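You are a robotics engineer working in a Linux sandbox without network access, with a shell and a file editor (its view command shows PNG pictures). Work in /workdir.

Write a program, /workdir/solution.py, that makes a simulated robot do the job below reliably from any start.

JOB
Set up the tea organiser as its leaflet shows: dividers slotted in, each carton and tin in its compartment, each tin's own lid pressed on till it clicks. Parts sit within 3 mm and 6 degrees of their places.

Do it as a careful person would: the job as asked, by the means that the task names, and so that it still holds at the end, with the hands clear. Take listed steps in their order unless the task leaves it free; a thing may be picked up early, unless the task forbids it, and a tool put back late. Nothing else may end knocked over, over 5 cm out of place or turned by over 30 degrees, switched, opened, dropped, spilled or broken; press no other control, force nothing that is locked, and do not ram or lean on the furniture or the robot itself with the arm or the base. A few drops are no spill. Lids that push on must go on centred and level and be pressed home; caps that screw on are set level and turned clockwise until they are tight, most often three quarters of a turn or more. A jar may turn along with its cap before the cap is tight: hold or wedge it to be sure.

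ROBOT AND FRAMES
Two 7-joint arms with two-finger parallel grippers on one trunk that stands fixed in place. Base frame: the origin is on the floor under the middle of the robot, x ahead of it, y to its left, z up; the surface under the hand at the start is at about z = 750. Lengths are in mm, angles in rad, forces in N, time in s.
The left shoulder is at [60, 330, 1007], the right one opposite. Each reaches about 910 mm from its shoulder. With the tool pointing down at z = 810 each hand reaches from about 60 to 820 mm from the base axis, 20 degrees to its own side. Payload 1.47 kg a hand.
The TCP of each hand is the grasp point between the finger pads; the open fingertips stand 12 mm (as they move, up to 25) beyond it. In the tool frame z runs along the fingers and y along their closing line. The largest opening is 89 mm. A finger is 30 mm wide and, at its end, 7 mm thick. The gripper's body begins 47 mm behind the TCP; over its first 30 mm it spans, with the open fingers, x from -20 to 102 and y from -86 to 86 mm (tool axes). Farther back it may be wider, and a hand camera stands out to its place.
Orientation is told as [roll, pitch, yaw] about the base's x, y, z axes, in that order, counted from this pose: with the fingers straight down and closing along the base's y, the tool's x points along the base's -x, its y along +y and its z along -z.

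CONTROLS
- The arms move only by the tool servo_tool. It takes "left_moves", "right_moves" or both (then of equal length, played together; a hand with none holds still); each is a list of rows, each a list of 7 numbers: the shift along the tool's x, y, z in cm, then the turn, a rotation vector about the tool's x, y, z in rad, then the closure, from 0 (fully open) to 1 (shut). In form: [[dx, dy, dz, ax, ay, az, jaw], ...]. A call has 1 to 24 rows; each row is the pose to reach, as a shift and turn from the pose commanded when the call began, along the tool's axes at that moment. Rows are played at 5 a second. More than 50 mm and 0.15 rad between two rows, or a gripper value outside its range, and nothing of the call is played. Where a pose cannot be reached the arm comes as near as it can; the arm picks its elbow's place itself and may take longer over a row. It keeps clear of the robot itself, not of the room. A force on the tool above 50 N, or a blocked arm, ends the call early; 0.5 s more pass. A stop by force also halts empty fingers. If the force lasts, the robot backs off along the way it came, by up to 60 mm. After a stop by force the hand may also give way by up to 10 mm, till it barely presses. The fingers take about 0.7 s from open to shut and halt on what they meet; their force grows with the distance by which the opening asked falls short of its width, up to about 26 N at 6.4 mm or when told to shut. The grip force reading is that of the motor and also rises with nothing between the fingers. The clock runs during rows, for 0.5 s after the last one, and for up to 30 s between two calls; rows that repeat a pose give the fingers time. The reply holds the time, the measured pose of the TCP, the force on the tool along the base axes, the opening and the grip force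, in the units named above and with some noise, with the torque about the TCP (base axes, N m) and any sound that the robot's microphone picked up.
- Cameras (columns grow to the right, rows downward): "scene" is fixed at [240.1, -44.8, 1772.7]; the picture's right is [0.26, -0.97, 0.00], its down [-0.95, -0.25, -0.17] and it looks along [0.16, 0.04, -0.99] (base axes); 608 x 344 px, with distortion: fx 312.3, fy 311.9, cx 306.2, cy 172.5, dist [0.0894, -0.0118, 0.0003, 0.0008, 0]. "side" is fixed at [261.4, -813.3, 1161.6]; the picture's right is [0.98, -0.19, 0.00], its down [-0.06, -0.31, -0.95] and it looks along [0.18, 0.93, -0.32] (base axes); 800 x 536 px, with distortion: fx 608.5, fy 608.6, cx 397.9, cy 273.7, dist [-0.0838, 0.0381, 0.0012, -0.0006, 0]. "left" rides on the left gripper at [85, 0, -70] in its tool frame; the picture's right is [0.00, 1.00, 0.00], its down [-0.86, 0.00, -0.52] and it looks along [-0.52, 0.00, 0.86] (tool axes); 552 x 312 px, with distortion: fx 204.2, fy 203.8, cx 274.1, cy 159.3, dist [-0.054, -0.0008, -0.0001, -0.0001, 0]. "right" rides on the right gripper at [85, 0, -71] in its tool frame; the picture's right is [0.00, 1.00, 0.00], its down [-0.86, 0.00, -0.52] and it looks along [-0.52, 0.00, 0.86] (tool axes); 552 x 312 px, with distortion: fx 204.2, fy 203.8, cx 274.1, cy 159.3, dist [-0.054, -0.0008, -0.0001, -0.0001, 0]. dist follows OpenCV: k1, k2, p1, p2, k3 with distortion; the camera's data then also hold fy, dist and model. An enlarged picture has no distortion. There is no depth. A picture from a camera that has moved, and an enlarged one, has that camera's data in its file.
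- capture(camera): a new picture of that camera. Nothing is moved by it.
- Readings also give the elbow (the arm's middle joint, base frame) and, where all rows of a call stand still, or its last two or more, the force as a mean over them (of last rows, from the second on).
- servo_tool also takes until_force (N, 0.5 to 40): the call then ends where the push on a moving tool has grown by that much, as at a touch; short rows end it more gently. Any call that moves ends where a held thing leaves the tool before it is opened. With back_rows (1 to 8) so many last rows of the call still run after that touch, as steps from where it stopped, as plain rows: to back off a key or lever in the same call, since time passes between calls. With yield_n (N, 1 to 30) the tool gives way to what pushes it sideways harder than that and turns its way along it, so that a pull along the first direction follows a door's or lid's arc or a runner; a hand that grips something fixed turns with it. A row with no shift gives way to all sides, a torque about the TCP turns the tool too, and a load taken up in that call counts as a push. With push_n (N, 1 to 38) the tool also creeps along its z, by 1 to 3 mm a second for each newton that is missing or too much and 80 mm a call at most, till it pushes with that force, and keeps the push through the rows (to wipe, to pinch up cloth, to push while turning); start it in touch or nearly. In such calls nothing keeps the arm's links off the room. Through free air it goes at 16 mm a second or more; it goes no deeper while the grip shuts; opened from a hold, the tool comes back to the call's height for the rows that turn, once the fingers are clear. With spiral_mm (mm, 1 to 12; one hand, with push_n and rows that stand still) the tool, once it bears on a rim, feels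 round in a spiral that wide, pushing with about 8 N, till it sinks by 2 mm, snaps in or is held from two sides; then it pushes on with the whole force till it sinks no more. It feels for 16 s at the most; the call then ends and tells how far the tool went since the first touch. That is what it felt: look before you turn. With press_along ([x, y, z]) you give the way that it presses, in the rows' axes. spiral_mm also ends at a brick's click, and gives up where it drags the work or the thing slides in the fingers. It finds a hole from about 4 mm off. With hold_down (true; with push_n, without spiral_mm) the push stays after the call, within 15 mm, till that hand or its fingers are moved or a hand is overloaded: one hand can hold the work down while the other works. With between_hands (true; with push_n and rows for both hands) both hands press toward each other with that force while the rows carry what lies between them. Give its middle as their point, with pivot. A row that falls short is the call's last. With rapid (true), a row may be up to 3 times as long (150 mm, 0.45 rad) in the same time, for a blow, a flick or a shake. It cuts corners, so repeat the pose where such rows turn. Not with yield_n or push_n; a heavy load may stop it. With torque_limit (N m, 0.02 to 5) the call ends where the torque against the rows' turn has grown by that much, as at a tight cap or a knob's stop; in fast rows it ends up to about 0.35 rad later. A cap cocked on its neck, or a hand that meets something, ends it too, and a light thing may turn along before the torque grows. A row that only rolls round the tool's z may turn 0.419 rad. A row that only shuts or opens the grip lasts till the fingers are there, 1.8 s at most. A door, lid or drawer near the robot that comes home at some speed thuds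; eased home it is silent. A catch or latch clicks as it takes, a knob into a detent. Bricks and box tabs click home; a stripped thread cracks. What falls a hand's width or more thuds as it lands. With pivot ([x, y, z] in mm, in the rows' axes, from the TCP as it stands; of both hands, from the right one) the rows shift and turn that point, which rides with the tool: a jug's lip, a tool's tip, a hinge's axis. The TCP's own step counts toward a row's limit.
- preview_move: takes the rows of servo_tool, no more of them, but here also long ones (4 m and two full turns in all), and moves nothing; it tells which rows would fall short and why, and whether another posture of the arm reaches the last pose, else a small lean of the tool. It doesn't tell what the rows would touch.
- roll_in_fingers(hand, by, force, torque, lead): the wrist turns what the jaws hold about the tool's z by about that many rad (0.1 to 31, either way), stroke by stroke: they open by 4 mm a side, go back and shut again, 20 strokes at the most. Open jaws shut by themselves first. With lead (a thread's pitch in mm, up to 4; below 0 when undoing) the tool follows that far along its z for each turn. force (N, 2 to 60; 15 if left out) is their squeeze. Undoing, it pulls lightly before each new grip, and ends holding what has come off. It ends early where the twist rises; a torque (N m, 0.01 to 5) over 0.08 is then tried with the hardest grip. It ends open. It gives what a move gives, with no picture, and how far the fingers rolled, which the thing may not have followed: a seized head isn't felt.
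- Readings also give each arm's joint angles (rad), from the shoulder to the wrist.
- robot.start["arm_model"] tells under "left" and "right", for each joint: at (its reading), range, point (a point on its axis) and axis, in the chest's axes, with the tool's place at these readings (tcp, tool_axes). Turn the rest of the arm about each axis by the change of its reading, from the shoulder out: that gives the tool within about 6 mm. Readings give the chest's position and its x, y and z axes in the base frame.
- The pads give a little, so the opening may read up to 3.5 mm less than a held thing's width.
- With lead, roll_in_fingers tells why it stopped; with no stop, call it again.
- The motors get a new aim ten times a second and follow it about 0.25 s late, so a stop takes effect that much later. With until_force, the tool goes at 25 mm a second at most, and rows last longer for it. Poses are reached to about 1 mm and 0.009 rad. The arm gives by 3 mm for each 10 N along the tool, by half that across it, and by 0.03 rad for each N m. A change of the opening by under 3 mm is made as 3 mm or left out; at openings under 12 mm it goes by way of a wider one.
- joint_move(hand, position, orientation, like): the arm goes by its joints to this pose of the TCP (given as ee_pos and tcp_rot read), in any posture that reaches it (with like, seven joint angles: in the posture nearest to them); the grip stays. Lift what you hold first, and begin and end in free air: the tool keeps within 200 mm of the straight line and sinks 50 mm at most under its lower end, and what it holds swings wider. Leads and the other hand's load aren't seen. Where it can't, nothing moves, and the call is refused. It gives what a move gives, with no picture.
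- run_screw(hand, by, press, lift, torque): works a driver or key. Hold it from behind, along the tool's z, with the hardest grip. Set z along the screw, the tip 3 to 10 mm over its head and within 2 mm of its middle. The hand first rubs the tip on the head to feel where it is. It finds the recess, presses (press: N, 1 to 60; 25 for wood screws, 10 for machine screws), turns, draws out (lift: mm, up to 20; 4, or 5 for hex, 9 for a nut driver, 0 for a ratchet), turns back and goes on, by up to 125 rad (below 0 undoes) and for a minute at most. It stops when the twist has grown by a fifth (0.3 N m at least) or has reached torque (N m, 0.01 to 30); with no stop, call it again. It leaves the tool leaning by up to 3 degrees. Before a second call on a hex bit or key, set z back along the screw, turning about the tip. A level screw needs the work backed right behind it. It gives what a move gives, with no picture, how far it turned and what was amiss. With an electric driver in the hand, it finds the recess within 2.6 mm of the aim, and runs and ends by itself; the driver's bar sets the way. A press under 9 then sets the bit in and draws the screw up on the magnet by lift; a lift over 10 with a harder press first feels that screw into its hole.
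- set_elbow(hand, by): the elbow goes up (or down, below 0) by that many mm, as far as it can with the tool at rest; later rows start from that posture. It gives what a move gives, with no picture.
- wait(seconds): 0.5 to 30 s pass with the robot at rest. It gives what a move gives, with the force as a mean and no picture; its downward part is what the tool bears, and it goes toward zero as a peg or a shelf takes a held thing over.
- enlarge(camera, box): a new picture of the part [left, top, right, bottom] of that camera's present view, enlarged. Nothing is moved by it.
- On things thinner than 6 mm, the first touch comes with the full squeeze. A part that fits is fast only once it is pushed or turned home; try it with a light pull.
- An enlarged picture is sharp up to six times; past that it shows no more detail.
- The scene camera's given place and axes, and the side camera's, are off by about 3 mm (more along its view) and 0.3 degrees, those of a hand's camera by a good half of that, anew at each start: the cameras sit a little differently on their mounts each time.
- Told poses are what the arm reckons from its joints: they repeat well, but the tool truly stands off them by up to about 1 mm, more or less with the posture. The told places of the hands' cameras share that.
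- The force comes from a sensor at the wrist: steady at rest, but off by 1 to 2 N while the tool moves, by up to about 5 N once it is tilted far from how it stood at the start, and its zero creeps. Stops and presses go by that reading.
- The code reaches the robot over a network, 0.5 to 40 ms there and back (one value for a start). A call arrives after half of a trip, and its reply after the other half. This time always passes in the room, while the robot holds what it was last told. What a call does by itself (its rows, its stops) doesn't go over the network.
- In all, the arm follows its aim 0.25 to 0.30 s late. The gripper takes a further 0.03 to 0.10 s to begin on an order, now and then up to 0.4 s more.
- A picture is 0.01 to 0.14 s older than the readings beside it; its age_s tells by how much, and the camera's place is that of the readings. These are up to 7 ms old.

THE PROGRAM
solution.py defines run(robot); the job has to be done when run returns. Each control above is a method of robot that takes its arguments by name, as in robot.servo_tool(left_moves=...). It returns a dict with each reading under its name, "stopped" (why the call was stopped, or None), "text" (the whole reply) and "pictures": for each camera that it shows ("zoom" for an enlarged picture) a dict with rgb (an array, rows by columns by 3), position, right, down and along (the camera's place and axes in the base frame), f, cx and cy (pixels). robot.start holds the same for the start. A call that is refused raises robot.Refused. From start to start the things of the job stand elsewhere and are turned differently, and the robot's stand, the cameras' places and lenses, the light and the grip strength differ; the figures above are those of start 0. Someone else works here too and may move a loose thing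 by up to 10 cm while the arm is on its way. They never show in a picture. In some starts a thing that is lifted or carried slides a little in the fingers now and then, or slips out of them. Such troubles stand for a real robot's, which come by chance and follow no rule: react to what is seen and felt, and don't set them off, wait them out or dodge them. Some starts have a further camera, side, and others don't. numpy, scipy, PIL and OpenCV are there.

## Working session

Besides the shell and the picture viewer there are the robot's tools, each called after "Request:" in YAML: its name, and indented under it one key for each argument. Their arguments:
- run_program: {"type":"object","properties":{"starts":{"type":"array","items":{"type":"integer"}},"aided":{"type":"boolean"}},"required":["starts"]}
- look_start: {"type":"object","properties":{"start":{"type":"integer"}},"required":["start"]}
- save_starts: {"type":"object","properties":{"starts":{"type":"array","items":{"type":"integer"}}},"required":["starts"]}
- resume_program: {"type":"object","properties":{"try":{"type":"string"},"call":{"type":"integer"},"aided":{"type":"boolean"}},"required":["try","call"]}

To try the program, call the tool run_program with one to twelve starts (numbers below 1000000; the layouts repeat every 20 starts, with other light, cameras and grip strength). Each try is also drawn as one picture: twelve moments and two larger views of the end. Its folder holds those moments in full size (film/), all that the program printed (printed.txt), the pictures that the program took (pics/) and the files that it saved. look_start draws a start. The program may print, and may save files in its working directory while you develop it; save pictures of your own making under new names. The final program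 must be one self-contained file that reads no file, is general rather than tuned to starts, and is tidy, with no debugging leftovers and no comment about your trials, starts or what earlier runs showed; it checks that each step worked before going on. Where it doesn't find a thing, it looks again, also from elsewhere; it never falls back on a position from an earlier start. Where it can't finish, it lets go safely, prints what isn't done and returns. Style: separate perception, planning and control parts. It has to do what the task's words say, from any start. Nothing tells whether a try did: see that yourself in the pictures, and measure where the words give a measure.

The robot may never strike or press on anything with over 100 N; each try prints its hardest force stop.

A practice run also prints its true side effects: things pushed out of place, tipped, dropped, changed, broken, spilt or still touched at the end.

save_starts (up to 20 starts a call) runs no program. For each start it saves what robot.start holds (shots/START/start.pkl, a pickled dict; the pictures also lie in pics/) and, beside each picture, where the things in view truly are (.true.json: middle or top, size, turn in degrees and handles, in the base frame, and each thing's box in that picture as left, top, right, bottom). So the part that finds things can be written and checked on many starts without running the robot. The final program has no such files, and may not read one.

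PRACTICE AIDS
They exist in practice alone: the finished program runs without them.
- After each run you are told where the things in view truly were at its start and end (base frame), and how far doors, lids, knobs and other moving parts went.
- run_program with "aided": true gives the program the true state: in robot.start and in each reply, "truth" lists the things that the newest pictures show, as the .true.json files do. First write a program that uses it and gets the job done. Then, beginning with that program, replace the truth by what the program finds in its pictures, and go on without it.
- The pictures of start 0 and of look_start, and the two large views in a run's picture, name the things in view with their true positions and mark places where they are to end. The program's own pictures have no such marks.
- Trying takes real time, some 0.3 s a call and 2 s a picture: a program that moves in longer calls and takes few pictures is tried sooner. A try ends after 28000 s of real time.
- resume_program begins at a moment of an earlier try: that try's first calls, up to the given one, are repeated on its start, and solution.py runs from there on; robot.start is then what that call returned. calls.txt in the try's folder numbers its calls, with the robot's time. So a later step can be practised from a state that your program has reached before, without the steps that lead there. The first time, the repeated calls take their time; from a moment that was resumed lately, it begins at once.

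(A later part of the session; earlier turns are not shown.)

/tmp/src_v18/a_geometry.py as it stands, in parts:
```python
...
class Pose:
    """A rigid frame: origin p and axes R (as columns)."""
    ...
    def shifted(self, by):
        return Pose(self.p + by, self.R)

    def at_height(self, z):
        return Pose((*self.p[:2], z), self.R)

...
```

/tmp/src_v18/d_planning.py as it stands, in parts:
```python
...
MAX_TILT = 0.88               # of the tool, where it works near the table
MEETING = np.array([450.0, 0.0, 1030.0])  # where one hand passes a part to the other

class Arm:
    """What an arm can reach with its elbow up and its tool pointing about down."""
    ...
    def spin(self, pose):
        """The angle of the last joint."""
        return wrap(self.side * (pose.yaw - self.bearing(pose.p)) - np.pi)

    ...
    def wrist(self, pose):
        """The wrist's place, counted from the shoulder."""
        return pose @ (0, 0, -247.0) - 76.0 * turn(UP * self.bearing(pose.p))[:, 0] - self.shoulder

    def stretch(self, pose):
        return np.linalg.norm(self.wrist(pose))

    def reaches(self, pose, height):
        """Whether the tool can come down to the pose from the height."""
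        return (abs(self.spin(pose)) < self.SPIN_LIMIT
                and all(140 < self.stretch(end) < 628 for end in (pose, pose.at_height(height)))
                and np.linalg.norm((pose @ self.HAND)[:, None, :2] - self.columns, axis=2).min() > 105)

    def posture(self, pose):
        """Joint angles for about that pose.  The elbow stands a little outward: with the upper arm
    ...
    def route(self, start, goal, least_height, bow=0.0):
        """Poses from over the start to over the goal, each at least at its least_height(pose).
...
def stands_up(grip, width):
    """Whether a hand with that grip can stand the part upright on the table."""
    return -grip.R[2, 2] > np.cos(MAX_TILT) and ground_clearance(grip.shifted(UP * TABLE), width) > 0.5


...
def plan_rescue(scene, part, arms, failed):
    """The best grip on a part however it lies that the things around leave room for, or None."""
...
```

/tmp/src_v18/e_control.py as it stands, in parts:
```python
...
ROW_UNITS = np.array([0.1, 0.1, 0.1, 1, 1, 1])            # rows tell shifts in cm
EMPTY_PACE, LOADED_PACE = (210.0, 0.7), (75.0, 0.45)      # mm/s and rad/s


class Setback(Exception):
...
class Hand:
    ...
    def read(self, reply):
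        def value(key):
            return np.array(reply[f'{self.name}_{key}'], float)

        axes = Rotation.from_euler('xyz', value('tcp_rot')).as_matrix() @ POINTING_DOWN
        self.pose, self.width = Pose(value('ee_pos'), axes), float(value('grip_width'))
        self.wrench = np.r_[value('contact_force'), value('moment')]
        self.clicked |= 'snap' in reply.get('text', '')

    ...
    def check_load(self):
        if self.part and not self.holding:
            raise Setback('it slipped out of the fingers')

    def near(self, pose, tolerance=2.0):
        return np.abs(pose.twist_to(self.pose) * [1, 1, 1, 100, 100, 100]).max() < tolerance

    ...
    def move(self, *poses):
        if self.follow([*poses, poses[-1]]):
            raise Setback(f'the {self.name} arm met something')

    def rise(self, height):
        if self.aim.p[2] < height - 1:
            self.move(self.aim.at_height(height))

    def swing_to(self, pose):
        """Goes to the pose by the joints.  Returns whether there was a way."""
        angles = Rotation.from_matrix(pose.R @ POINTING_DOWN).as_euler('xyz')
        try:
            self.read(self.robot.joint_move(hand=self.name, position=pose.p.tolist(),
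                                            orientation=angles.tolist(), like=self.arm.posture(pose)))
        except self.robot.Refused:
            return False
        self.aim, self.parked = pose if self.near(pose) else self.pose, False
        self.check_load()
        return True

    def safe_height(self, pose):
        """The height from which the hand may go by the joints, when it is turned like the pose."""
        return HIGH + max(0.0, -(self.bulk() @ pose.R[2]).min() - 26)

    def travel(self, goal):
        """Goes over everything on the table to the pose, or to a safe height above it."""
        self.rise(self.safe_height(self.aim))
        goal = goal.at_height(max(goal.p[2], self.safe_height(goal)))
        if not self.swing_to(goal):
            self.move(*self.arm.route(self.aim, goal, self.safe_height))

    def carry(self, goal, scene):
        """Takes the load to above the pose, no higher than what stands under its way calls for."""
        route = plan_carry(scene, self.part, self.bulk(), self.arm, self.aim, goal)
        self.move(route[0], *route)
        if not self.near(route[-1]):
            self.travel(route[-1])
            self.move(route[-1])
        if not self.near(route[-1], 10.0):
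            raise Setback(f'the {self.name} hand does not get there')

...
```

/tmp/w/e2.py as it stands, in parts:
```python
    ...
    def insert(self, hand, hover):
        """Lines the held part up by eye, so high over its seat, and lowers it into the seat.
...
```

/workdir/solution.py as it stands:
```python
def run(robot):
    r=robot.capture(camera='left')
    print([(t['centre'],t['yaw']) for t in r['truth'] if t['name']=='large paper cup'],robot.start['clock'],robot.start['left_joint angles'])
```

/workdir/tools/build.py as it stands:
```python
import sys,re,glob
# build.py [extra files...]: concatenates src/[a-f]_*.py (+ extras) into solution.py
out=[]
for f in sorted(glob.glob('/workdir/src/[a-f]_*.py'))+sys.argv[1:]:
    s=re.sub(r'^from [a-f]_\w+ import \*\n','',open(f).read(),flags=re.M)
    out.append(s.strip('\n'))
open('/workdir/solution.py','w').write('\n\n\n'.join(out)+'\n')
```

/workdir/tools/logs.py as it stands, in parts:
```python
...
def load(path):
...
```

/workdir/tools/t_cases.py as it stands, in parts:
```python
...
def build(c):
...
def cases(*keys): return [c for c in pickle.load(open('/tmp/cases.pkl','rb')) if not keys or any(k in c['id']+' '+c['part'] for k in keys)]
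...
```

```bash
cd /workdir && python3 - <<'EOF'
p='src/e_control.py';s=open(p).read()
s=s.replace("""EMPTY_PACE, LOADED_PACE = (210.0, 0.7), (75.0, 0.45)      # mm/s and rad/s
""","""EMPTY_PACE, LOADED_PACE = (210.0, 0.7), (75.0, 0.45)      # mm/s and rad/s
SWING_ROOM = 85.0                                         # for a hand that tilts as it goes by the joints
""")
s=s.replace("""        self.wrench = np.r_[value('contact_force'), value('moment')]
""","""        self.wrench, self.joints = np.r_[value('contact_force'), value('moment')], value('joint angles')
""")
old=s[s.index("    def swing_to(self, pose):"):s.index("    def safe_height(self, pose):")]
new='''    def swing_to(self, pose, lift=0.0):
        """Goes by the joints to the pose, or to so far over it.  Returns whether there was a way."""
        end, angles = pose.shifted(UP * lift), Rotation.from_matrix(pose.R @ POINTING_DOWN).as_euler('xyz')
        try:
            self.read(self.robot.joint_move(hand=self.name, position=end.p.tolist(),
                                            orientation=angles.tolist(), like=self.arm.posture(pose)))
        except self.robot.Refused:
            return False
        self.aim, self.parked = end if self.near(end) else self.pose, False
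        self.check_load()
        return True

'''
s=s.replace(old,new)
old=s[s.index("    def travel(self, goal):"):s.index("    def carry(self, goal, scene):")]
new='''    def travel(self, goal):
        """Goes over everything on the table to the pose, or to a safe height above it.
        Where the upper arm has to roll far, the hand tilts and sinks on the way, so it goes higher."""
        goal = goal.at_height(max(goal.p[2], self.safe_height(goal)))
        room = SWING_ROOM * (abs(self.arm.posture(goal)[2] - self.joints[2]) > 0.8)
        self.rise(self.safe_height(self.aim) + room)
        lift = self.safe_height(goal) + room - goal.p[2]
        if lift > 1 and self.swing_to(goal, lift):
            self.move(goal)
        elif not self.swing_to(goal):
            self.move(*self.arm.route(self.aim, goal, self.safe_height))

'''
s=s.replace(old,new);open(p,'w').write(s)
p='src/d_planning.py';s=open(p).read()
old="""        return (abs(self.spin(pose)) < self.SPIN_LIMIT
                and all(140 < self.stretch(end) < 628 for end in (pose, pose.at_height(height)))
"""
new="""        return (abs(self.spin(pose)) < self.SPIN_LIMIT
                and all(140 < self.stretch(end) < 628 for end in (pose, pose.at_height(height)))
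                and np.linalg.norm((pose @ (0, 0, -FOREHAND))[:2] - self.columns[1]) > 160
"""
assert old in s
s=s.replace(old,new).replace("pose @ (0, 0, -247.0) - 76.0","pose @ (0, 0, -FOREHAND) - 76.0")
s=s.replace("""MEETING = np.array""","""FOREHAND = 247.0              # from the TCP back to where the tool hangs from the wrist
MEETING = np.array""",1)
open(p,'w').write(s)
EOF
sed -i 's/FOREHAND/TOOL_LENGTH/g' src/d_planning.py; sed -i 's/^TOOL_LENGTH = 247.0              #/TOOL_LENGTH = 247.0           #/' src/d_planning.py; sed -n 1,50p src/d_planning.py; sed -n 165,300p src/e_control.py; awk '$1>=523 && $1<=580' runs/081_start137/trace.txt | cut -c1-190 | grep -v misfit | head -60
```

```text
from c_perception import *
# ======================================================================================
# Planning
# ======================================================================================

TRANSIT = TABLE + 133.0       # a height above everything on the table
HIGH = TRANSIT + 66.0         # the height of an empty hand's TCP when it travels by the joints
GRIP_DEPTH = {'divider': 18.0, 'carton': 24.0, 'tin': 16.5, 'closed tin': 16.5, 'lid': 8.6}
APPROACH_GAP, RELEASE_GAP = 5.0, 2.3      # between each finger and the part
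MAX_TILT = 0.88               # of the tool, where it works near the table
TOOL_LENGTH = 247.0           # from the TCP back to where the tool hangs from the wrist
MEETING = np.array([450.0, 0.0, 1030.0])  # where one hand passes a part to the other


class Arm:
    """What an arm can reach with its elbow up and its tool pointing about down."""
    SPIN_LIMIT = 2.75
    HAND = hand_points(62.0)

    def __init__(self, side):
        self.side, self.shoulder = side, np.array([60.0, 330.0 * side, 1007.0])
        self.columns = self.shoulder[:2] * [(1, 1), (1, -1)]      # on which the two arms stand
        self.rest = np.array([340.0, 470.0 * side, 1060.0])

    def bearing(self, point):
        return np.arctan2(*(point - self.shoulder)[1::-1])

    def spin(self, pose):
        """The angle of the last joint."""
        return wrap(self.side * (pose.yaw - self.bearing(pose.p)) - np.pi)

    def pose_at(self, point, spin):
        point = np.array(point, float)
        spin = np.clip(spin, -self.SPIN_LIMIT, self.SPIN_LIMIT)
        return tool_pose(*point, self.bearing(point) + self.side * (spin + np.pi))

    def nearest_pose(self, point, yaw):
        return self.pose_at(point, self.spin(tool_pose(*point, yaw)))

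    def lookout(self, point, spin):
        """A pose from which the camera looks down at the point on a slant, as far as the arm reaches."""
        offset = (self.pose_at(point, spin) @ (50, 0, 0) - self.shoulder)[:2]
        offset = unit(offset) * np.clip(np.linalg.norm(offset), 260, 640)
        return self.pose_at((*(self.shoulder[:2] + offset), HIGH + 20), spin)

    def wrist(self, pose):
        """The wrist's place, counted from the shoulder."""
        return pose @ (0, 0, -TOOL_LENGTH) - 76.0 * turn(UP * self.bearing(pose.p))[:, 0] - self.shoulder

    def stretch(self, pose):
        if not self.parked:
            self.travel(self.arm.pose_at(self.arm.rest, self.arm.spin(self.aim)))
        self.parked = True

    def steer(self, misfit, tolerance, lever=60.0):
        """Corrects the pose till misfit(), a twist, leaves all within lever of the TCP within tolerance.
        The arm ignores small steps, so each correction backs off first in what is to change."""
        tries = np.zeros(2)
        while True:
            error = misfit()
            turned = (abs(error[3:]) - (0.012, 0.012, 0)).max()
            off = np.array([abs(error[:3] * (1, 1, 0.3)).max(), lever * turned])
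            needed = off >= tolerance * (1 + tries / 12)
            if not needed.any():
                return
            if tries.max() >= 10:
                raise Setback(f'the {self.name} hand does not come to its aim')
            gains = needed * np.where(off > 1.0, 1.0, np.maximum(1 / (tries + 1.5), 0.35))
            tries += needed
            goal = self.aim.nudged(error * np.repeat(gains, 3))
            self.move(goal.nudged(np.array([0, 0, -5.0 * needed[0], 0, 0, 0.04 * needed[1]])), goal)

    # ---- Moving into touch --------------------------------------------------------------

    def lower(self, height, speed=None, force=4.0):
        """Goes straight down to the height, or till it touches.  Returns whether it touched."""
        return self.follow([self.aim.at_height(height)], speed, until_force=force)

    def sink(self, height):
        """Goes slowly down to about the height, past light touches that give way.
        Where the load binds, the tool turns about the load's middle the way that the torque drives it."""
        self.tare()
        pivot = Pose(self.load @ self.part.shape.middle)
        for _ in range(8):
            before = self.pose.p[2]
            self.lower(height - 2.0, 7)
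            if self.pose.p[2] < height + 2.0:
                return
            torque = self.feel()[3:] @ self.pose.R[:, 1]
            if abs(torque) > 0.07:
                self.move(self.aim @ pivot @ Pose(R=turn([0, 0.02 * np.sign(torque), 0])) @ pivot.inverse())
            elif self.pose.p[2] > before - 0.7:
                return

    def lift_free(self):
        """Lifts the load a little, and sets it back if more comes up with it.  Returns whether it is free."""
        start = self.aim
        self.move(start.shifted(8 * UP))
        free = self.feel()[2] > -1.5
        if not free:
            self.move(start)
        return free

    def push(self, force):
        """Presses down with the force and lets up again.  Under load the arm springs away from its
        shoulder, which would drag the work along, so it aims toward the shoulder by as much."""
        outward = turn(UP * self.arm.bearing(self.aim.p))[:, 0]
        self.follow([self.aim.shifted(-(15 + force) * (UP + 0.3 * outward))], 12, until_force=force)

    def drag(self, height, shift):
        """Bears lightly on what the shut fingers meet at about the height, and draws it along."""
        self.set_opening(0)
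        if not self.lower(height + 8):
            self.lower(height - 6, 8, 3.0)
        if abs(self.pose.p[2] - height) < 5:
            bearing = self.aim.shifted(-4 * UP)
            self.follow([bearing, *[bearing.shifted(shift)] * 2], 30)

    # ---- Gripping -----------------------------------------------------------------------

    def set_opening(self, opening):
        self.opening = float(np.clip(opening, 0, FULL_OPENING))
        self.follow([self.aim] * 2)

    def grasp(self, part, pose, plan):
        """Comes along the tool's axis at the part, which is at the pose, and closes on it."""
        goal, start = pose @ plan.grip, self.aim
        self.steer(lambda: self.pose.twist_to(goal) * (1, 1, 0, 1, 1, 1), 0.6)
        left = self.pose.twist_to(goal)[2]
        touched = self.follow([self.aim.backed(-left)], until_force=4.0)
        if self.pose.twist_to(goal)[2] > 3.0:
            self.move(start)
            raise Setback('the fingers did not get to it')
        if touched:
            self.move(self.aim.backed(0.8))
        load = self.pose.inverse() @ pose
        self.set_opening(0)
        if not -3.5 < self.width - plan.width < 2.5 or self.width < 1.0:
            self.set_opening(plan.opening)
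            self.move(start)
            raise Setback('the fingers did not close on it')
        self.part, self.load, self.least_width = part, load, self.width / 2

    def release(self, width, gap=RELEASE_GAP):
        """Opens the fingers by the gap beyond the width.  Returns where the part then should be."""
        pose = self.pose @ self.load
        self.part, self.load = None, None
        self.set_opening(max(width + 2 * gap, 14))
        return pose
523 t915    s l 3  [347.0, -248.4, 865.4] [-0.127, 0.779, -2.941] w 61.9 F [-0.1, 1.1, 1.1] [-0.16, 0.1, -0.12] q [1.2 0.8 0.2 2. ] OUT  
523 t915 take left blue tin(420.4 -221.8 776.1|-163.3 t90.0) SETBACK the left hand does not come to its aim
523 t915 rescue blue tin(420.4 -221.8 776.1|-163.3 t90.0) SETBACK the left hand does not come to its aim
523 t915 MOVE FAILED blue tin the left hand does not come to its aim
524 t917    s l 4  [346.7, -249.3, 952.4] [-0.127, 0.779, -2.941] w 61.9 F [-0.1, 1.2, 0.9] [-0.17, 0.08, -0.14] q [1.2 0.7 0.2 1.9]   
525 t920    j l 0  [339.8, 469.2, 1060.2] [0.002, -0.002, -1.276] w 61.9 F [-0.3, 0.1, 0.1] [0.0, -0.03, -0.01] q [-0.6 -0.6  0.1  1.3]   
526 t921    s r 2  [339.9, -469.7, 1059.8] [0.002, 0.003, 0.578] w 88.7 F [-0.3, -0.3, -0.2] [0.04, -0.04, 0.0] q [-0.4 -0.6 -0.   2.1]   
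527 t924    j r 0  [351.8, -265.0, 968.6] [0.0, -0.001, 0.663] w 88.7 F [-0.3, -0.3, -0.3] [0.02, -0.05, 0.0] q [-2.3  0.7  2.6  3. ]   
529 t928    j r 0  [436.5, -246.6, 968.7] [0.0, -0.002, 2.758] w 88.7 F [-0.5, 0.1, 0.0] [-0.03, -0.07, 0.0] q [-2.   0.4  2.3  0.9]   
531 t931    j r 0  [377.6, -182.3, 969.2] [0.004, 0.0, -1.21] w 88.7 F [-0.4, 0.1, 0.1] [-0.03, -0.06, 0.0] q [-1.9  0.6  2.4 -1.2]   
532 t0 look_around right -> 
532 t0 sight organiser(502.7 -65.9 750.0|-89.6 t0.0) -> True
532 t0 REFIND blue tin(420.8 -221.6 776.1|-162.8 t90.0) True in None 7s err [ 0.3 -0.3  0.1] true [389.0, -231.0, 776.0] -73.0 90
532 t0 look_near blue tin(420.8 -221.6 776.1|-162.8 t90.0) -> True
532 t0 look_for blue tin(420.8 -221.6 776.1|-162.8 t90.0) -> None
532 t0 plan_rescue blue tin(420.8 -221.6 776.1|-162.8 t90.0) -> plan L w52 gap 5.0 grip(-14.0 0.0 47.0|180.0 t135.0) dir[ 0.71 -0.   -0.71]
533 t943    j r 0  [339.5, -470.1, 1060.0] [-0.001, -0.004, -2.106] w 88.7 F [-0.4, -0.2, -0.1] [0.01, -0.05, -0.01] q [-0.3 -0.6 -0.1 -1.4]   
534 t946    j l 0  [347.2, -249.3, 957.0] [0.134, -0.783, 0.208] w 61.9 F [-0.1, 1.2, 0.7] [-0.16, 0.06, -0.13] q [ 1.2  0.8  0.3 -1.3]   
534 t946 reach_for blue tin(420.8 -221.6 776.1|-162.8 t90.0) -> left
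535 t948    s l 2  [346.5, -249.3, 956.9] [0.132, -0.782, 0.209] w 61.9 F [0.0, 1.1, 0.8] [-0.17, 0.09, -0.12] q [ 1.2  0.8  0.3 -1.3]   
536 t955    s l 4 {'until_force': 4.0} [346.7, -248.8, 822.5] [0.131, -0.784, 0.208] w 61.9 F [-0.2, 1.1, 1.2] [-0.18, 0.11, -0.13] q [ 0.9  1.   0.7 -1. ]   
537 t956    s l 3  [346.8, -248.6, 822.3] [0.133, -0.782, 0.206] w 61.9 F [-0.2, 1.1, 1.0] [-0.17, 0.09, -0.11] q [ 0.9  1.   0.7 -1. ] OUT  
538 t958    s l 2 {'until_force': 4.0} [376.2, -236.6, 789.6] [0.133, -0.782, 0.206] w 61.9 F [-0.1, 1.0, 0.8] [-0.15, 0.09, -0.11] q [ 0.9  1.1  0.7 -1. ]   
539 t959    s l 2  [376.3, -236.7, 789.7] [0.131, -0.782, 0.207] w 51.7 F [-0.2, 1.2, 0.8] [-0.16, 0.08, -0.13] q [ 0.9  1.1  0.7 -1. ]   
539 t959 take left blue tinNone -> None
539 t959 rescue blue tinNone -> None
539 t959 plan_set_down blue tinNone -> (326.1 -217.0 797.0|30.0 t135.0)
540 t966    s l 24  [328.1, -217.9, 821.8] [0.005, 0.715, 0.515] w 51.7 F [-0.2, -0.9, -0.9] [0.09, 0.01, -0.07] q [ 0.1  1.3  1.3 -1.4]   
541 t967    s l 2  [325.7, -217.8, 819.1] [0.0, 0.784, 0.524] w 51.7 F [-0.4, -0.8, -1.0] [0.06, -0.01, -0.05] q [ 0.   1.4  1.3 -1.4]   
542 t968    s l 1 {'until_force': 4.0} [325.7, -217.8, 808.6] [0.0, 0.784, 0.524] w 51.7 F [-0.3, -0.9, -1.0] [0.07, 0.0, -0.06] q [ 0.   1.4  1.3 -1.4]   
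543 t970    s l 12 {'until_force': 5.0} [326.3, -217.0, 797.5] [0.002, 0.784, 0.524] w 51.7 F [-0.2, -0.8, 0.2] [0.07, 0.05, -0.06] q [ 0.   1.4  1.3 -1.4]  stopped in row 11 (left hand): th
544 t972    s l 2  [326.3, -217.0, 797.4] [0.002, 0.784, 0.525] w 56.4 F [-0.2, -0.8, -0.6] [0.05, 0.03, -0.07] q [ 0.   1.4  1.3 -1.4]   
545 t973    s l 5  [325.7, -216.8, 949.6] [0.0, 0.784, 0.525] w 56.4 F [-0.2, -0.6, -0.6] [0.03, 0.04, -0.04] q [ 0.   1.2  1.4 -1.3]   
545 t973 let_go left -> None
545 t973 set_down left -> None
545 t973 put_aside left -> None
546 t976    j l 0  [339.4, 470.5, 1059.8] [0.002, 0.0, 2.105] w 56.4 F [0.1, 0.0, 0.0] [0.01, 0.01, -0.01] q [-0.3 -0.6 -0.1 -1.4]   
547 t977    s r 2  [339.8, -470.0, 1059.8] [-0.001, -0.005, -2.106] w 88.7 F [-0.6, 0.1, -0.3] [-0.03, -0.08, 0.01] q [-0.3 -0.6 -0.1 -1.4]   
548 t981    j r 0  [289.7, -208.0, 969.5] [0.002, -0.002, 0.047] w 88.7 F [-0.3, 0.1, -0.6] [-0.03, -0.05, 0.0] q [-1.5  1.2  2.4 -1.9]   
550 t984    j r 0  [342.2, -181.8, 968.5] [-0.002, -0.003, -2.058] w 88.7 F [-0.2, 0.1, -0.1] [-0.03, -0.03, 0.0] q [-1.6  0.9  2.3 -0. ]   
552 t987    j r 0  [336.9, -268.8, 968.8] [-0.004, -0.002, 1.864] w 88.7 F [-0.5, -0.1, -0.4] [-0.01, -0.06, 0.0] q [-1.8  1.1  2.3  2.2]   
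553 t0 look_around right -> 
553 t0 sight organiser(502.7 -65.8 750.0|-89.5 t0.0) -> True
553 t0 REFIND blue tin(314.2 -224.2 750.0|128.0 t0.0) True in None 8s err [ 0.2 -0.2  0. ] true [314.0, -224.0, 783.0] -17.0 0
553 t0 look_near blue tin(314.2 -224.2 750.0|128.0 t0.0) -> True
553 t0 look_for blue tin(314.2 -224.2 750.0|128.0 t0.0) -> None
553 t0 plan_move blue tin(314.2 -224.2 750.0|128.0 t0.0) -> plan R w52 gap 5.0 grip(0.0 0.0 72.3|90.0 t180.0) dir[ 0.  0. -1.]
554 t998    j r 0  [313.8, -224.0, 949.6] [0.002, -0.002, -2.478] w 88.7 F [-0.3, 0.0, -0.3] [-0.01, -0.04, 0.0] q [-2.   0.9  2.5  0.2]   
554 t998 reach_for blue tin(314.2 -224.2 750.0|128.0 t0.0) -> right
555 t0 sight blue tin(314.2 -224.6 750.0|128.0 t0.0) -> True
555 t0 watch right blue tin(314.2 -224.6 750.0|128.0 t0.0) -> 
555 t0 read_label -> -0.88 False
556 t1001    j r 0  [314.3, -224.7, 948.5] [-0.005, 0.003, -0.47] w 88.7 F [-0.2, 0.0, -0.3] [-0.01, -0.03, 0.0] q [-1.6  1.1  2.3 -1.5]   
557 t0 sight blue tin(314.4 -224.4 750.0|-50.5 t0.0) -> True
557 t0 watch right blue tin(314.4 -224.4 750.0|-50.5 t0.0) -> 
557 t0 read_label -> -0.30 False
558 t1006    j r 0  [314.6, -225.1, 948.9] [0.0, 0.0, 2.433] w 88.7 F [-0.3, 0.0, -0.3] [-0.01, -0.04, 0.0] q [-1.9  0.9  2.4  1.7]   
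559 t0 sight blue tin(314.1 -224.8 750.0|-17.0 t0.0) -> True
559 t0 watch right blue tin(314.1 -224.8 750.0|-17.0 t0.0) -> 
559 t0 read_label -> 5.98 True
```

```bash
cd /workdir && cat > /tmp/p137.py <<'EOF'
import sys;sys.path.insert(0,'/workdir/tools')
from t_cases import *
from d_planning import *
c=[c for c in pickle.load(open('/workdir/runs/081_start137/cases.pkl','rb')) if c['part']=='blue tin'][0];c['views']=[]
S,p,V=build(c);p.pose=Pose(*c['found']);p.holder=None
pl=plan_rescue(S,p,[Arm(-1),Arm(1)],[]);t=p.pose@pl.grip
print(pl.arm.side,t.p,t.R[:,2],stands_up(pl.grip,pl.width),pl.width,pl.gap)
EOF
python3 /tmp/p137.py; python3 tools/build.py tools/x_debug.py
```

```text
1 [ 376.602 -238.756  789.986] [ 0.622  0.382 -0.684] True 51.99996284805131 5.0
```

Request:
run_program:
  starts: [58,137,136]
  aided: true

```text
start 58: the program ran to its end; ended at 686 s after 451 calls; force stops 0; side effects: none; picture: runs/085_start58/film.png
truly, at the start (base frame, mm): tea organiser middle [482.0, -43.0, 771.0], turned -83.0 degrees; long divider middle [361.0, -24.0, 772.0], turned -89.0 degrees; short divider middle [291.0, -25.0, 772.0], turned -89.0 degrees; short divider middle [326.0, -25.0, 772.0], turned -89.0 degrees; red tea tin middle [308.0, -191.0, 783.0], turned 107.0 degrees; green tea tin middle [339.0, -272.0, 783.0], turned -8.0 degrees; blue tea tin middle [583.0, -225.0, 783.0], turned 35.0 degrees; sugar carton middle [451.0, 121.0, 794.0], turned -88.0 degrees; stirrer carton middle [555.0, 139.0, 806.0], turned -130.0 degrees; sweetener carton middle [313.0, 168.0, 784.0], turned 112.0 degrees; red tin lid middle [629.0, -137.0, 755.0], turned -107.0 degrees; green tin lid middle [462.0, -254.0, 755.0], turned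 -65.0 degrees; blue tin lid middle [623.0, -21.0, 755.0], turned -3.0 degrees; large paper cup middle [343.0, 290.0, 796.0], turned -43.0 degrees; medium paper cup middle [503.0, 265.0, 789.0], turned -70.0 degrees; medium paper cup middle [463.0, 360.0, 789.0], turned -43.0 degrees
truly, at the end (base frame, mm): tea organiser middle [482.0, -43.0, 771.0], turned -83.0 degrees; long divider middle [482.0, -43.0, 774.0], turned -83.0 degrees; short divider middle [486.0, -75.0, 774.0], turned -173.0 degrees; short divider middle [478.0, -11.0, 774.0], turned -173.0 degrees; red tea tin middle [442.0, 18.0, 789.0], turned -86.0 degrees; green tea tin middle [448.0, -45.0, 789.0], turned -83.0 degrees; blue tea tin middle [456.0, -111.0, 789.0], turned -82.0 degrees; sugar carton middle [506.0, 25.0, 800.0], turned -83.0 degrees; stirrer carton middle [515.0, -39.0, 812.0], turned -173.0 degrees; sweetener carton middle [521.0, -104.0, 790.0], turned 97.0 degrees; red tin lid middle [442.0, 18.0, 819.0], turned -101.0 degrees; green tin lid middle [448.0, -45.0, 819.0], turned -42.0 degrees; blue tin lid middle [456.0, -111.0, 819.0], turned 19.0 degrees; small paper cup middle [338.0, 410.0, 780.0], turned -43.0 degrees; large paper cup middle [343.0, 545.0, 783.0], turned 47.0 degrees; large paper cup middle [343.0, 290.0, 796.0], turned -43.0 degrees
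OFF green tea tin [-2.2 -1.5  0. ] 0.0
OFF green tin lid [-2.2 -1.5  0. ] 5.929487917037831e-16
GRADE n 12 worst 2.6 mm 3 deg

calls 450 setbacks 0 real 402

start 137: the program ran to its end; ended at 700 s after 449 calls; force stops 0; side effects: none; picture: runs/085_start137/film.png
truly, at the start (base frame, mm): tea organiser middle [502.0, -65.0, 771.0], turned -89.0 degrees; long divider middle [369.0, -82.0, 772.0], turned -78.0 degrees; short divider middle [301.0, -96.0, 772.0], turned -78.0 degrees; short divider middle [335.0, -89.0, 772.0], turned -78.0 degrees; red tea tin middle [406.0, -231.0, 783.0], turned 85.0 degrees; green tea tin middle [299.0, -234.0, 783.0], turned -96.0 degrees; blue tea tin middle [509.0, -249.0, 783.0], turned 25.0 degrees; sugar carton middle [407.0, 92.0, 794.0], turned -180.0 degrees; stirrer carton middle [521.0, 129.0, 806.0], turned 53.0 degrees; sweetener carton middle [323.0, 182.0, 784.0], turned 97.0 degrees; red tin lid middle [635.0, -127.0, 755.0], turned -135.0 degrees; green tin lid middle [630.0, -228.0, 755.0], turned 166.0 degrees; blue tin lid middle [630.0, -32.0, 755.0], turned -88.0 degrees; pizza square middle [595.0, -406.0, 769.0], turned -86.0 degrees; pizza square middle [675.0, -406.0, 769.0], turned -95.0 degrees; pizza square middle [595.0, -484.0, 769.0], turned -93.0 degrees
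truly, at the end (base frame, mm): tea organiser middle [502.0, -65.0, 771.0], turned -90.0 degrees; long divider middle [503.0, -65.0, 774.0], turned -90.0 degrees; short divider middle [503.0, -98.0, 774.0], turned -180.0 degrees; short divider middle [503.0, -33.0, 774.0], turned 0.0 degrees; red tea tin middle [470.0, 0.0, 789.0], turned -90.0 degrees; green tea tin middle [470.0, -67.0, 789.0], turned -87.0 degrees; blue tea tin middle [469.0, -131.0, 789.0], turned -90.0 degrees; sugar carton middle [534.0, -1.0, 800.0], turned -179.0 degrees; stirrer carton middle [536.0, -66.0, 812.0], turned 0.0 degrees; sweetener carton middle [536.0, -130.0, 790.0], turned 90.0 degrees; red tin lid middle [470.0, 0.0, 819.0], turned -29.0 degrees; green tin lid middle [470.0, -67.0, 819.0], turned -171.0 degrees; blue tin lid middle [469.0, -131.0, 819.0], turned -12.0 degrees; small paper cup middle [338.0, 410.0, 780.0], turned -43.0 degrees; large paper cup middle [343.0, 545.0, 783.0], turned 47.0 degrees; large paper cup middle [343.0, 290.0, 796.0], turned -43.0 degrees
GRADE n 12 worst 2.1 mm 3 deg

calls 448 setbacks 0 real 404

start 136: the program ran to its end; ended at 710 s after 460 calls; force stops 0; side effects: none; picture: runs/085_start136/film.png
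truly, at the start (base frame, mm): tea organiser middle [455.0, -57.0, 771.0], turned -85.0 degrees; long divider middle [304.0, -18.0, 772.0], turned -93.0 degrees; short divider middle [234.0, -14.0, 772.0], turned -93.0 degrees; short divider middle [269.0, -16.0, 772.0], turned -93.0 degrees; red tea tin middle [356.0, -234.0, 783.0], turned 11.0 degrees; green tea tin middle [268.0, -254.0, 783.0], turned 177.0 degrees; blue tea tin middle [474.0, -230.0, 783.0], turned 25.0 degrees; sugar carton middle [404.0, 165.0, 794.0], turned -173.0 degrees; stirrer carton middle [608.0, 72.0, 806.0], turned -18.0 degrees; sweetener carton middle [309.0, 180.0, 784.0], turned -168.0 degrees; red tin lid middle [586.0, -166.0, 755.0], turned -78.0 degrees; green tin lid middle [610.0, -15.0, 755.0], turned -21.0 degrees; blue tin lid middle [521.0, 144.0, 755.0], turned 171.0 degrees; large paper cup middle [293.0, 290.0, 796.0], turned -43.0 degrees; medium paper cup middle [453.0, 265.0, 789.0], turned -70.0 degrees; divider stand middle [269.0, -16.0, 757.0], turned -93.0 degrees
truly, at the end (base frame, mm): tea organiser middle [455.0, -56.0, 771.0], turned -85.0 degrees; long divider middle [455.0, -56.0, 774.0], turned -85.0 degrees; short divider middle [458.0, -88.0, 774.0], turned -175.0 degrees; short divider middle [453.0, -23.0, 774.0], turned -175.0 degrees; red tea tin middle [417.0, 7.0, 789.0], turned -87.0 degrees; green tea tin middle [423.0, -59.0, 789.0], turned -85.0 degrees; blue tea tin middle [428.0, -123.0, 789.0], turned -85.0 degrees; sugar carton middle [482.0, 12.0, 800.0], turned -175.0 degrees; stirrer carton middle [488.0, -54.0, 812.0], turned 5.0 degrees; sweetener carton middle [494.0, -119.0, 790.0], turned -175.0 degrees; red tin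 lid middle [417.0, 7.0, 819.0], turned -50.0 degrees; green tin lid middle [423.0, -59.0, 819.0], turned 31.0 degrees; blue tin lid middle [428.0, -123.0, 819.0], turned 124.0 degrees; small paper cup middle [288.0, 410.0, 780.0], turned -43.0 degrees; medium paper cup middle [413.0, 360.0, 789.0], turned -43.0 degrees; large paper cup middle [293.0, 545.0, 783.0], turned 47.0 degrees
GRADE n 12 worst 1.4 mm 2 deg

calls 459 setbacks 0 real 412
```

```bash
cd /workdir && python3 tools/build.py && wc -l solution.py && awk 'length>110' solution.py | head && grep -n "print(" solution.py && grep -n -i -E "debug|trial|start [0-9]|run [0-9]|TODO|open\(|pickle" solution.py | head -20
```

```text
2472 solution.py
2471:        print(f'Stopped ({setback}). Not done: {", ".join(left) or "the last check"}.')
```

```bash
cd /workdir && ls src tools && wc -l src/*.py && cat tools/grade.py
```

```text
src:
a_geometry.py
b_models.py
c_perception.py
d_planning.py
e_control.py
f_job.py

tools:
build.py
data.py
divs.py
ed.py
explib.py
fk.py
grade.py
joints.py
logs.py
mont.py
probe_truth.py
rs.sh
slips.py
snap.sh
t_any.py
t_cases.py
t_drag.py
t_drag2.py
t_dragview.py
t_find.py
t_find2.py
t_find3.py
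t_held.py
t_held_collect.py
t_label_collect.py
t_moved.py
t_plan.py
t_plan2.py
t_plan3.py
t_route.py
t_search.py
t_sink.py
t_survey.py
t_survey2.py
t_tones.py
t_white.py
t_whole.py
tr.sh
x_adjust.py
x_adjust2.py
x_collect.py
x_debug.py
x_drop.py
x_hem.py
x_label.py
x_liddrop.py
x_motion.py
x_press.py
x_press2.py
x_probe.py
x_restore.py
x_short.py
x_snap.py
   166 src/a_geometry.py
   256 src/b_models.py
   865 src/c_perception.py
   387 src/d_planning.py
   263 src/e_control.py
   530 src/f_job.py
  2467 total
# grade.py: reads lines "START: x y yaw of organiser; then 12 x (x y z yaw)" in the order of the printed list
import sys,numpy as np
N=['long','short','short','red','green','blue','sugar','stirrer','sweet','rlid','glid','blid']
W=[(0,0,774,0,180),(32.5,0,774,90,180),(32.5,0,774,90,180),(-65,-32.5,789,0,360),(0,-32.5,789,0,360),(65,-32.5,789,0,360),(-65,32.5,800,0,90),(0,32.5,812,0,90),(65,32.5,790,0,90),(-65,-32.5,819,0,1e-9),(0,-32.5,819,0,1e-9),(65,-32.5,819,0,1e-9)]
for l in sys.stdin:
    if ':' not in l: continue
    s,r=l.split(':');g=[np.array(x.split(),float) for x in r.split(';')];o=g[0];a=np.radians(o[2]);R=np.array([[np.cos(a),np.sin(a)],[-np.sin(a),np.cos(a)]]);out=[]
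    for n,w,p in zip(N,W,g[1:]):
        q=R@(p[:2]-o[:2])
        if n=='short': q[0]=abs(q[0])
        t=0 if len(p)<4 else abs((p[3]-o[2]-w[3]+w[4]/2)%w[4]-w[4]/2)
        out.append((np.linalg.norm(np.r_[q,p[2]]-w[:3]),t,n))
    d=max(out);t=max(out,key=lambda x:x[1]);print(s,len(out),'worst %.1f mm (%s), %.0f deg (%s)'%(d[0],d[2],t[1],t[2]))
```

```bash
cd /workdir && cp solution.py /tmp/solution_final_v20.py && rm -rf /tmp/src_v20 && cp -r src /tmp/src_v20 && python3 - <<'E'
import ast,re
s=open('solution.py').read()
t=ast.parse(s)
names=set()
for n in t.body:
    if isinstance(n,(ast.FunctionDef,ast.ClassDef)): names.add(n.name)
    if isinstance(n,ast.ClassDef):
        for m in n.body:
            if isinstance(m,ast.FunctionDef) and not m.name.startswith('__'): names.add(m.name)
    if isinstance(n,ast.Assign):
        for x in n.targets:
            for y in ast.walk(x):
                if isinstance(y,ast.Name): names.add(y.id)
    if isinstance(n,(ast.Import,ast.ImportFrom)):
        for a in n.names: names.add((a.asname or a.name).split('.')[0])
for n in sorted(names):
    if len(re.findall(r'\b'+n+r'\b',s))<2: print('unused',n)
E
```

```text
(no output)
```

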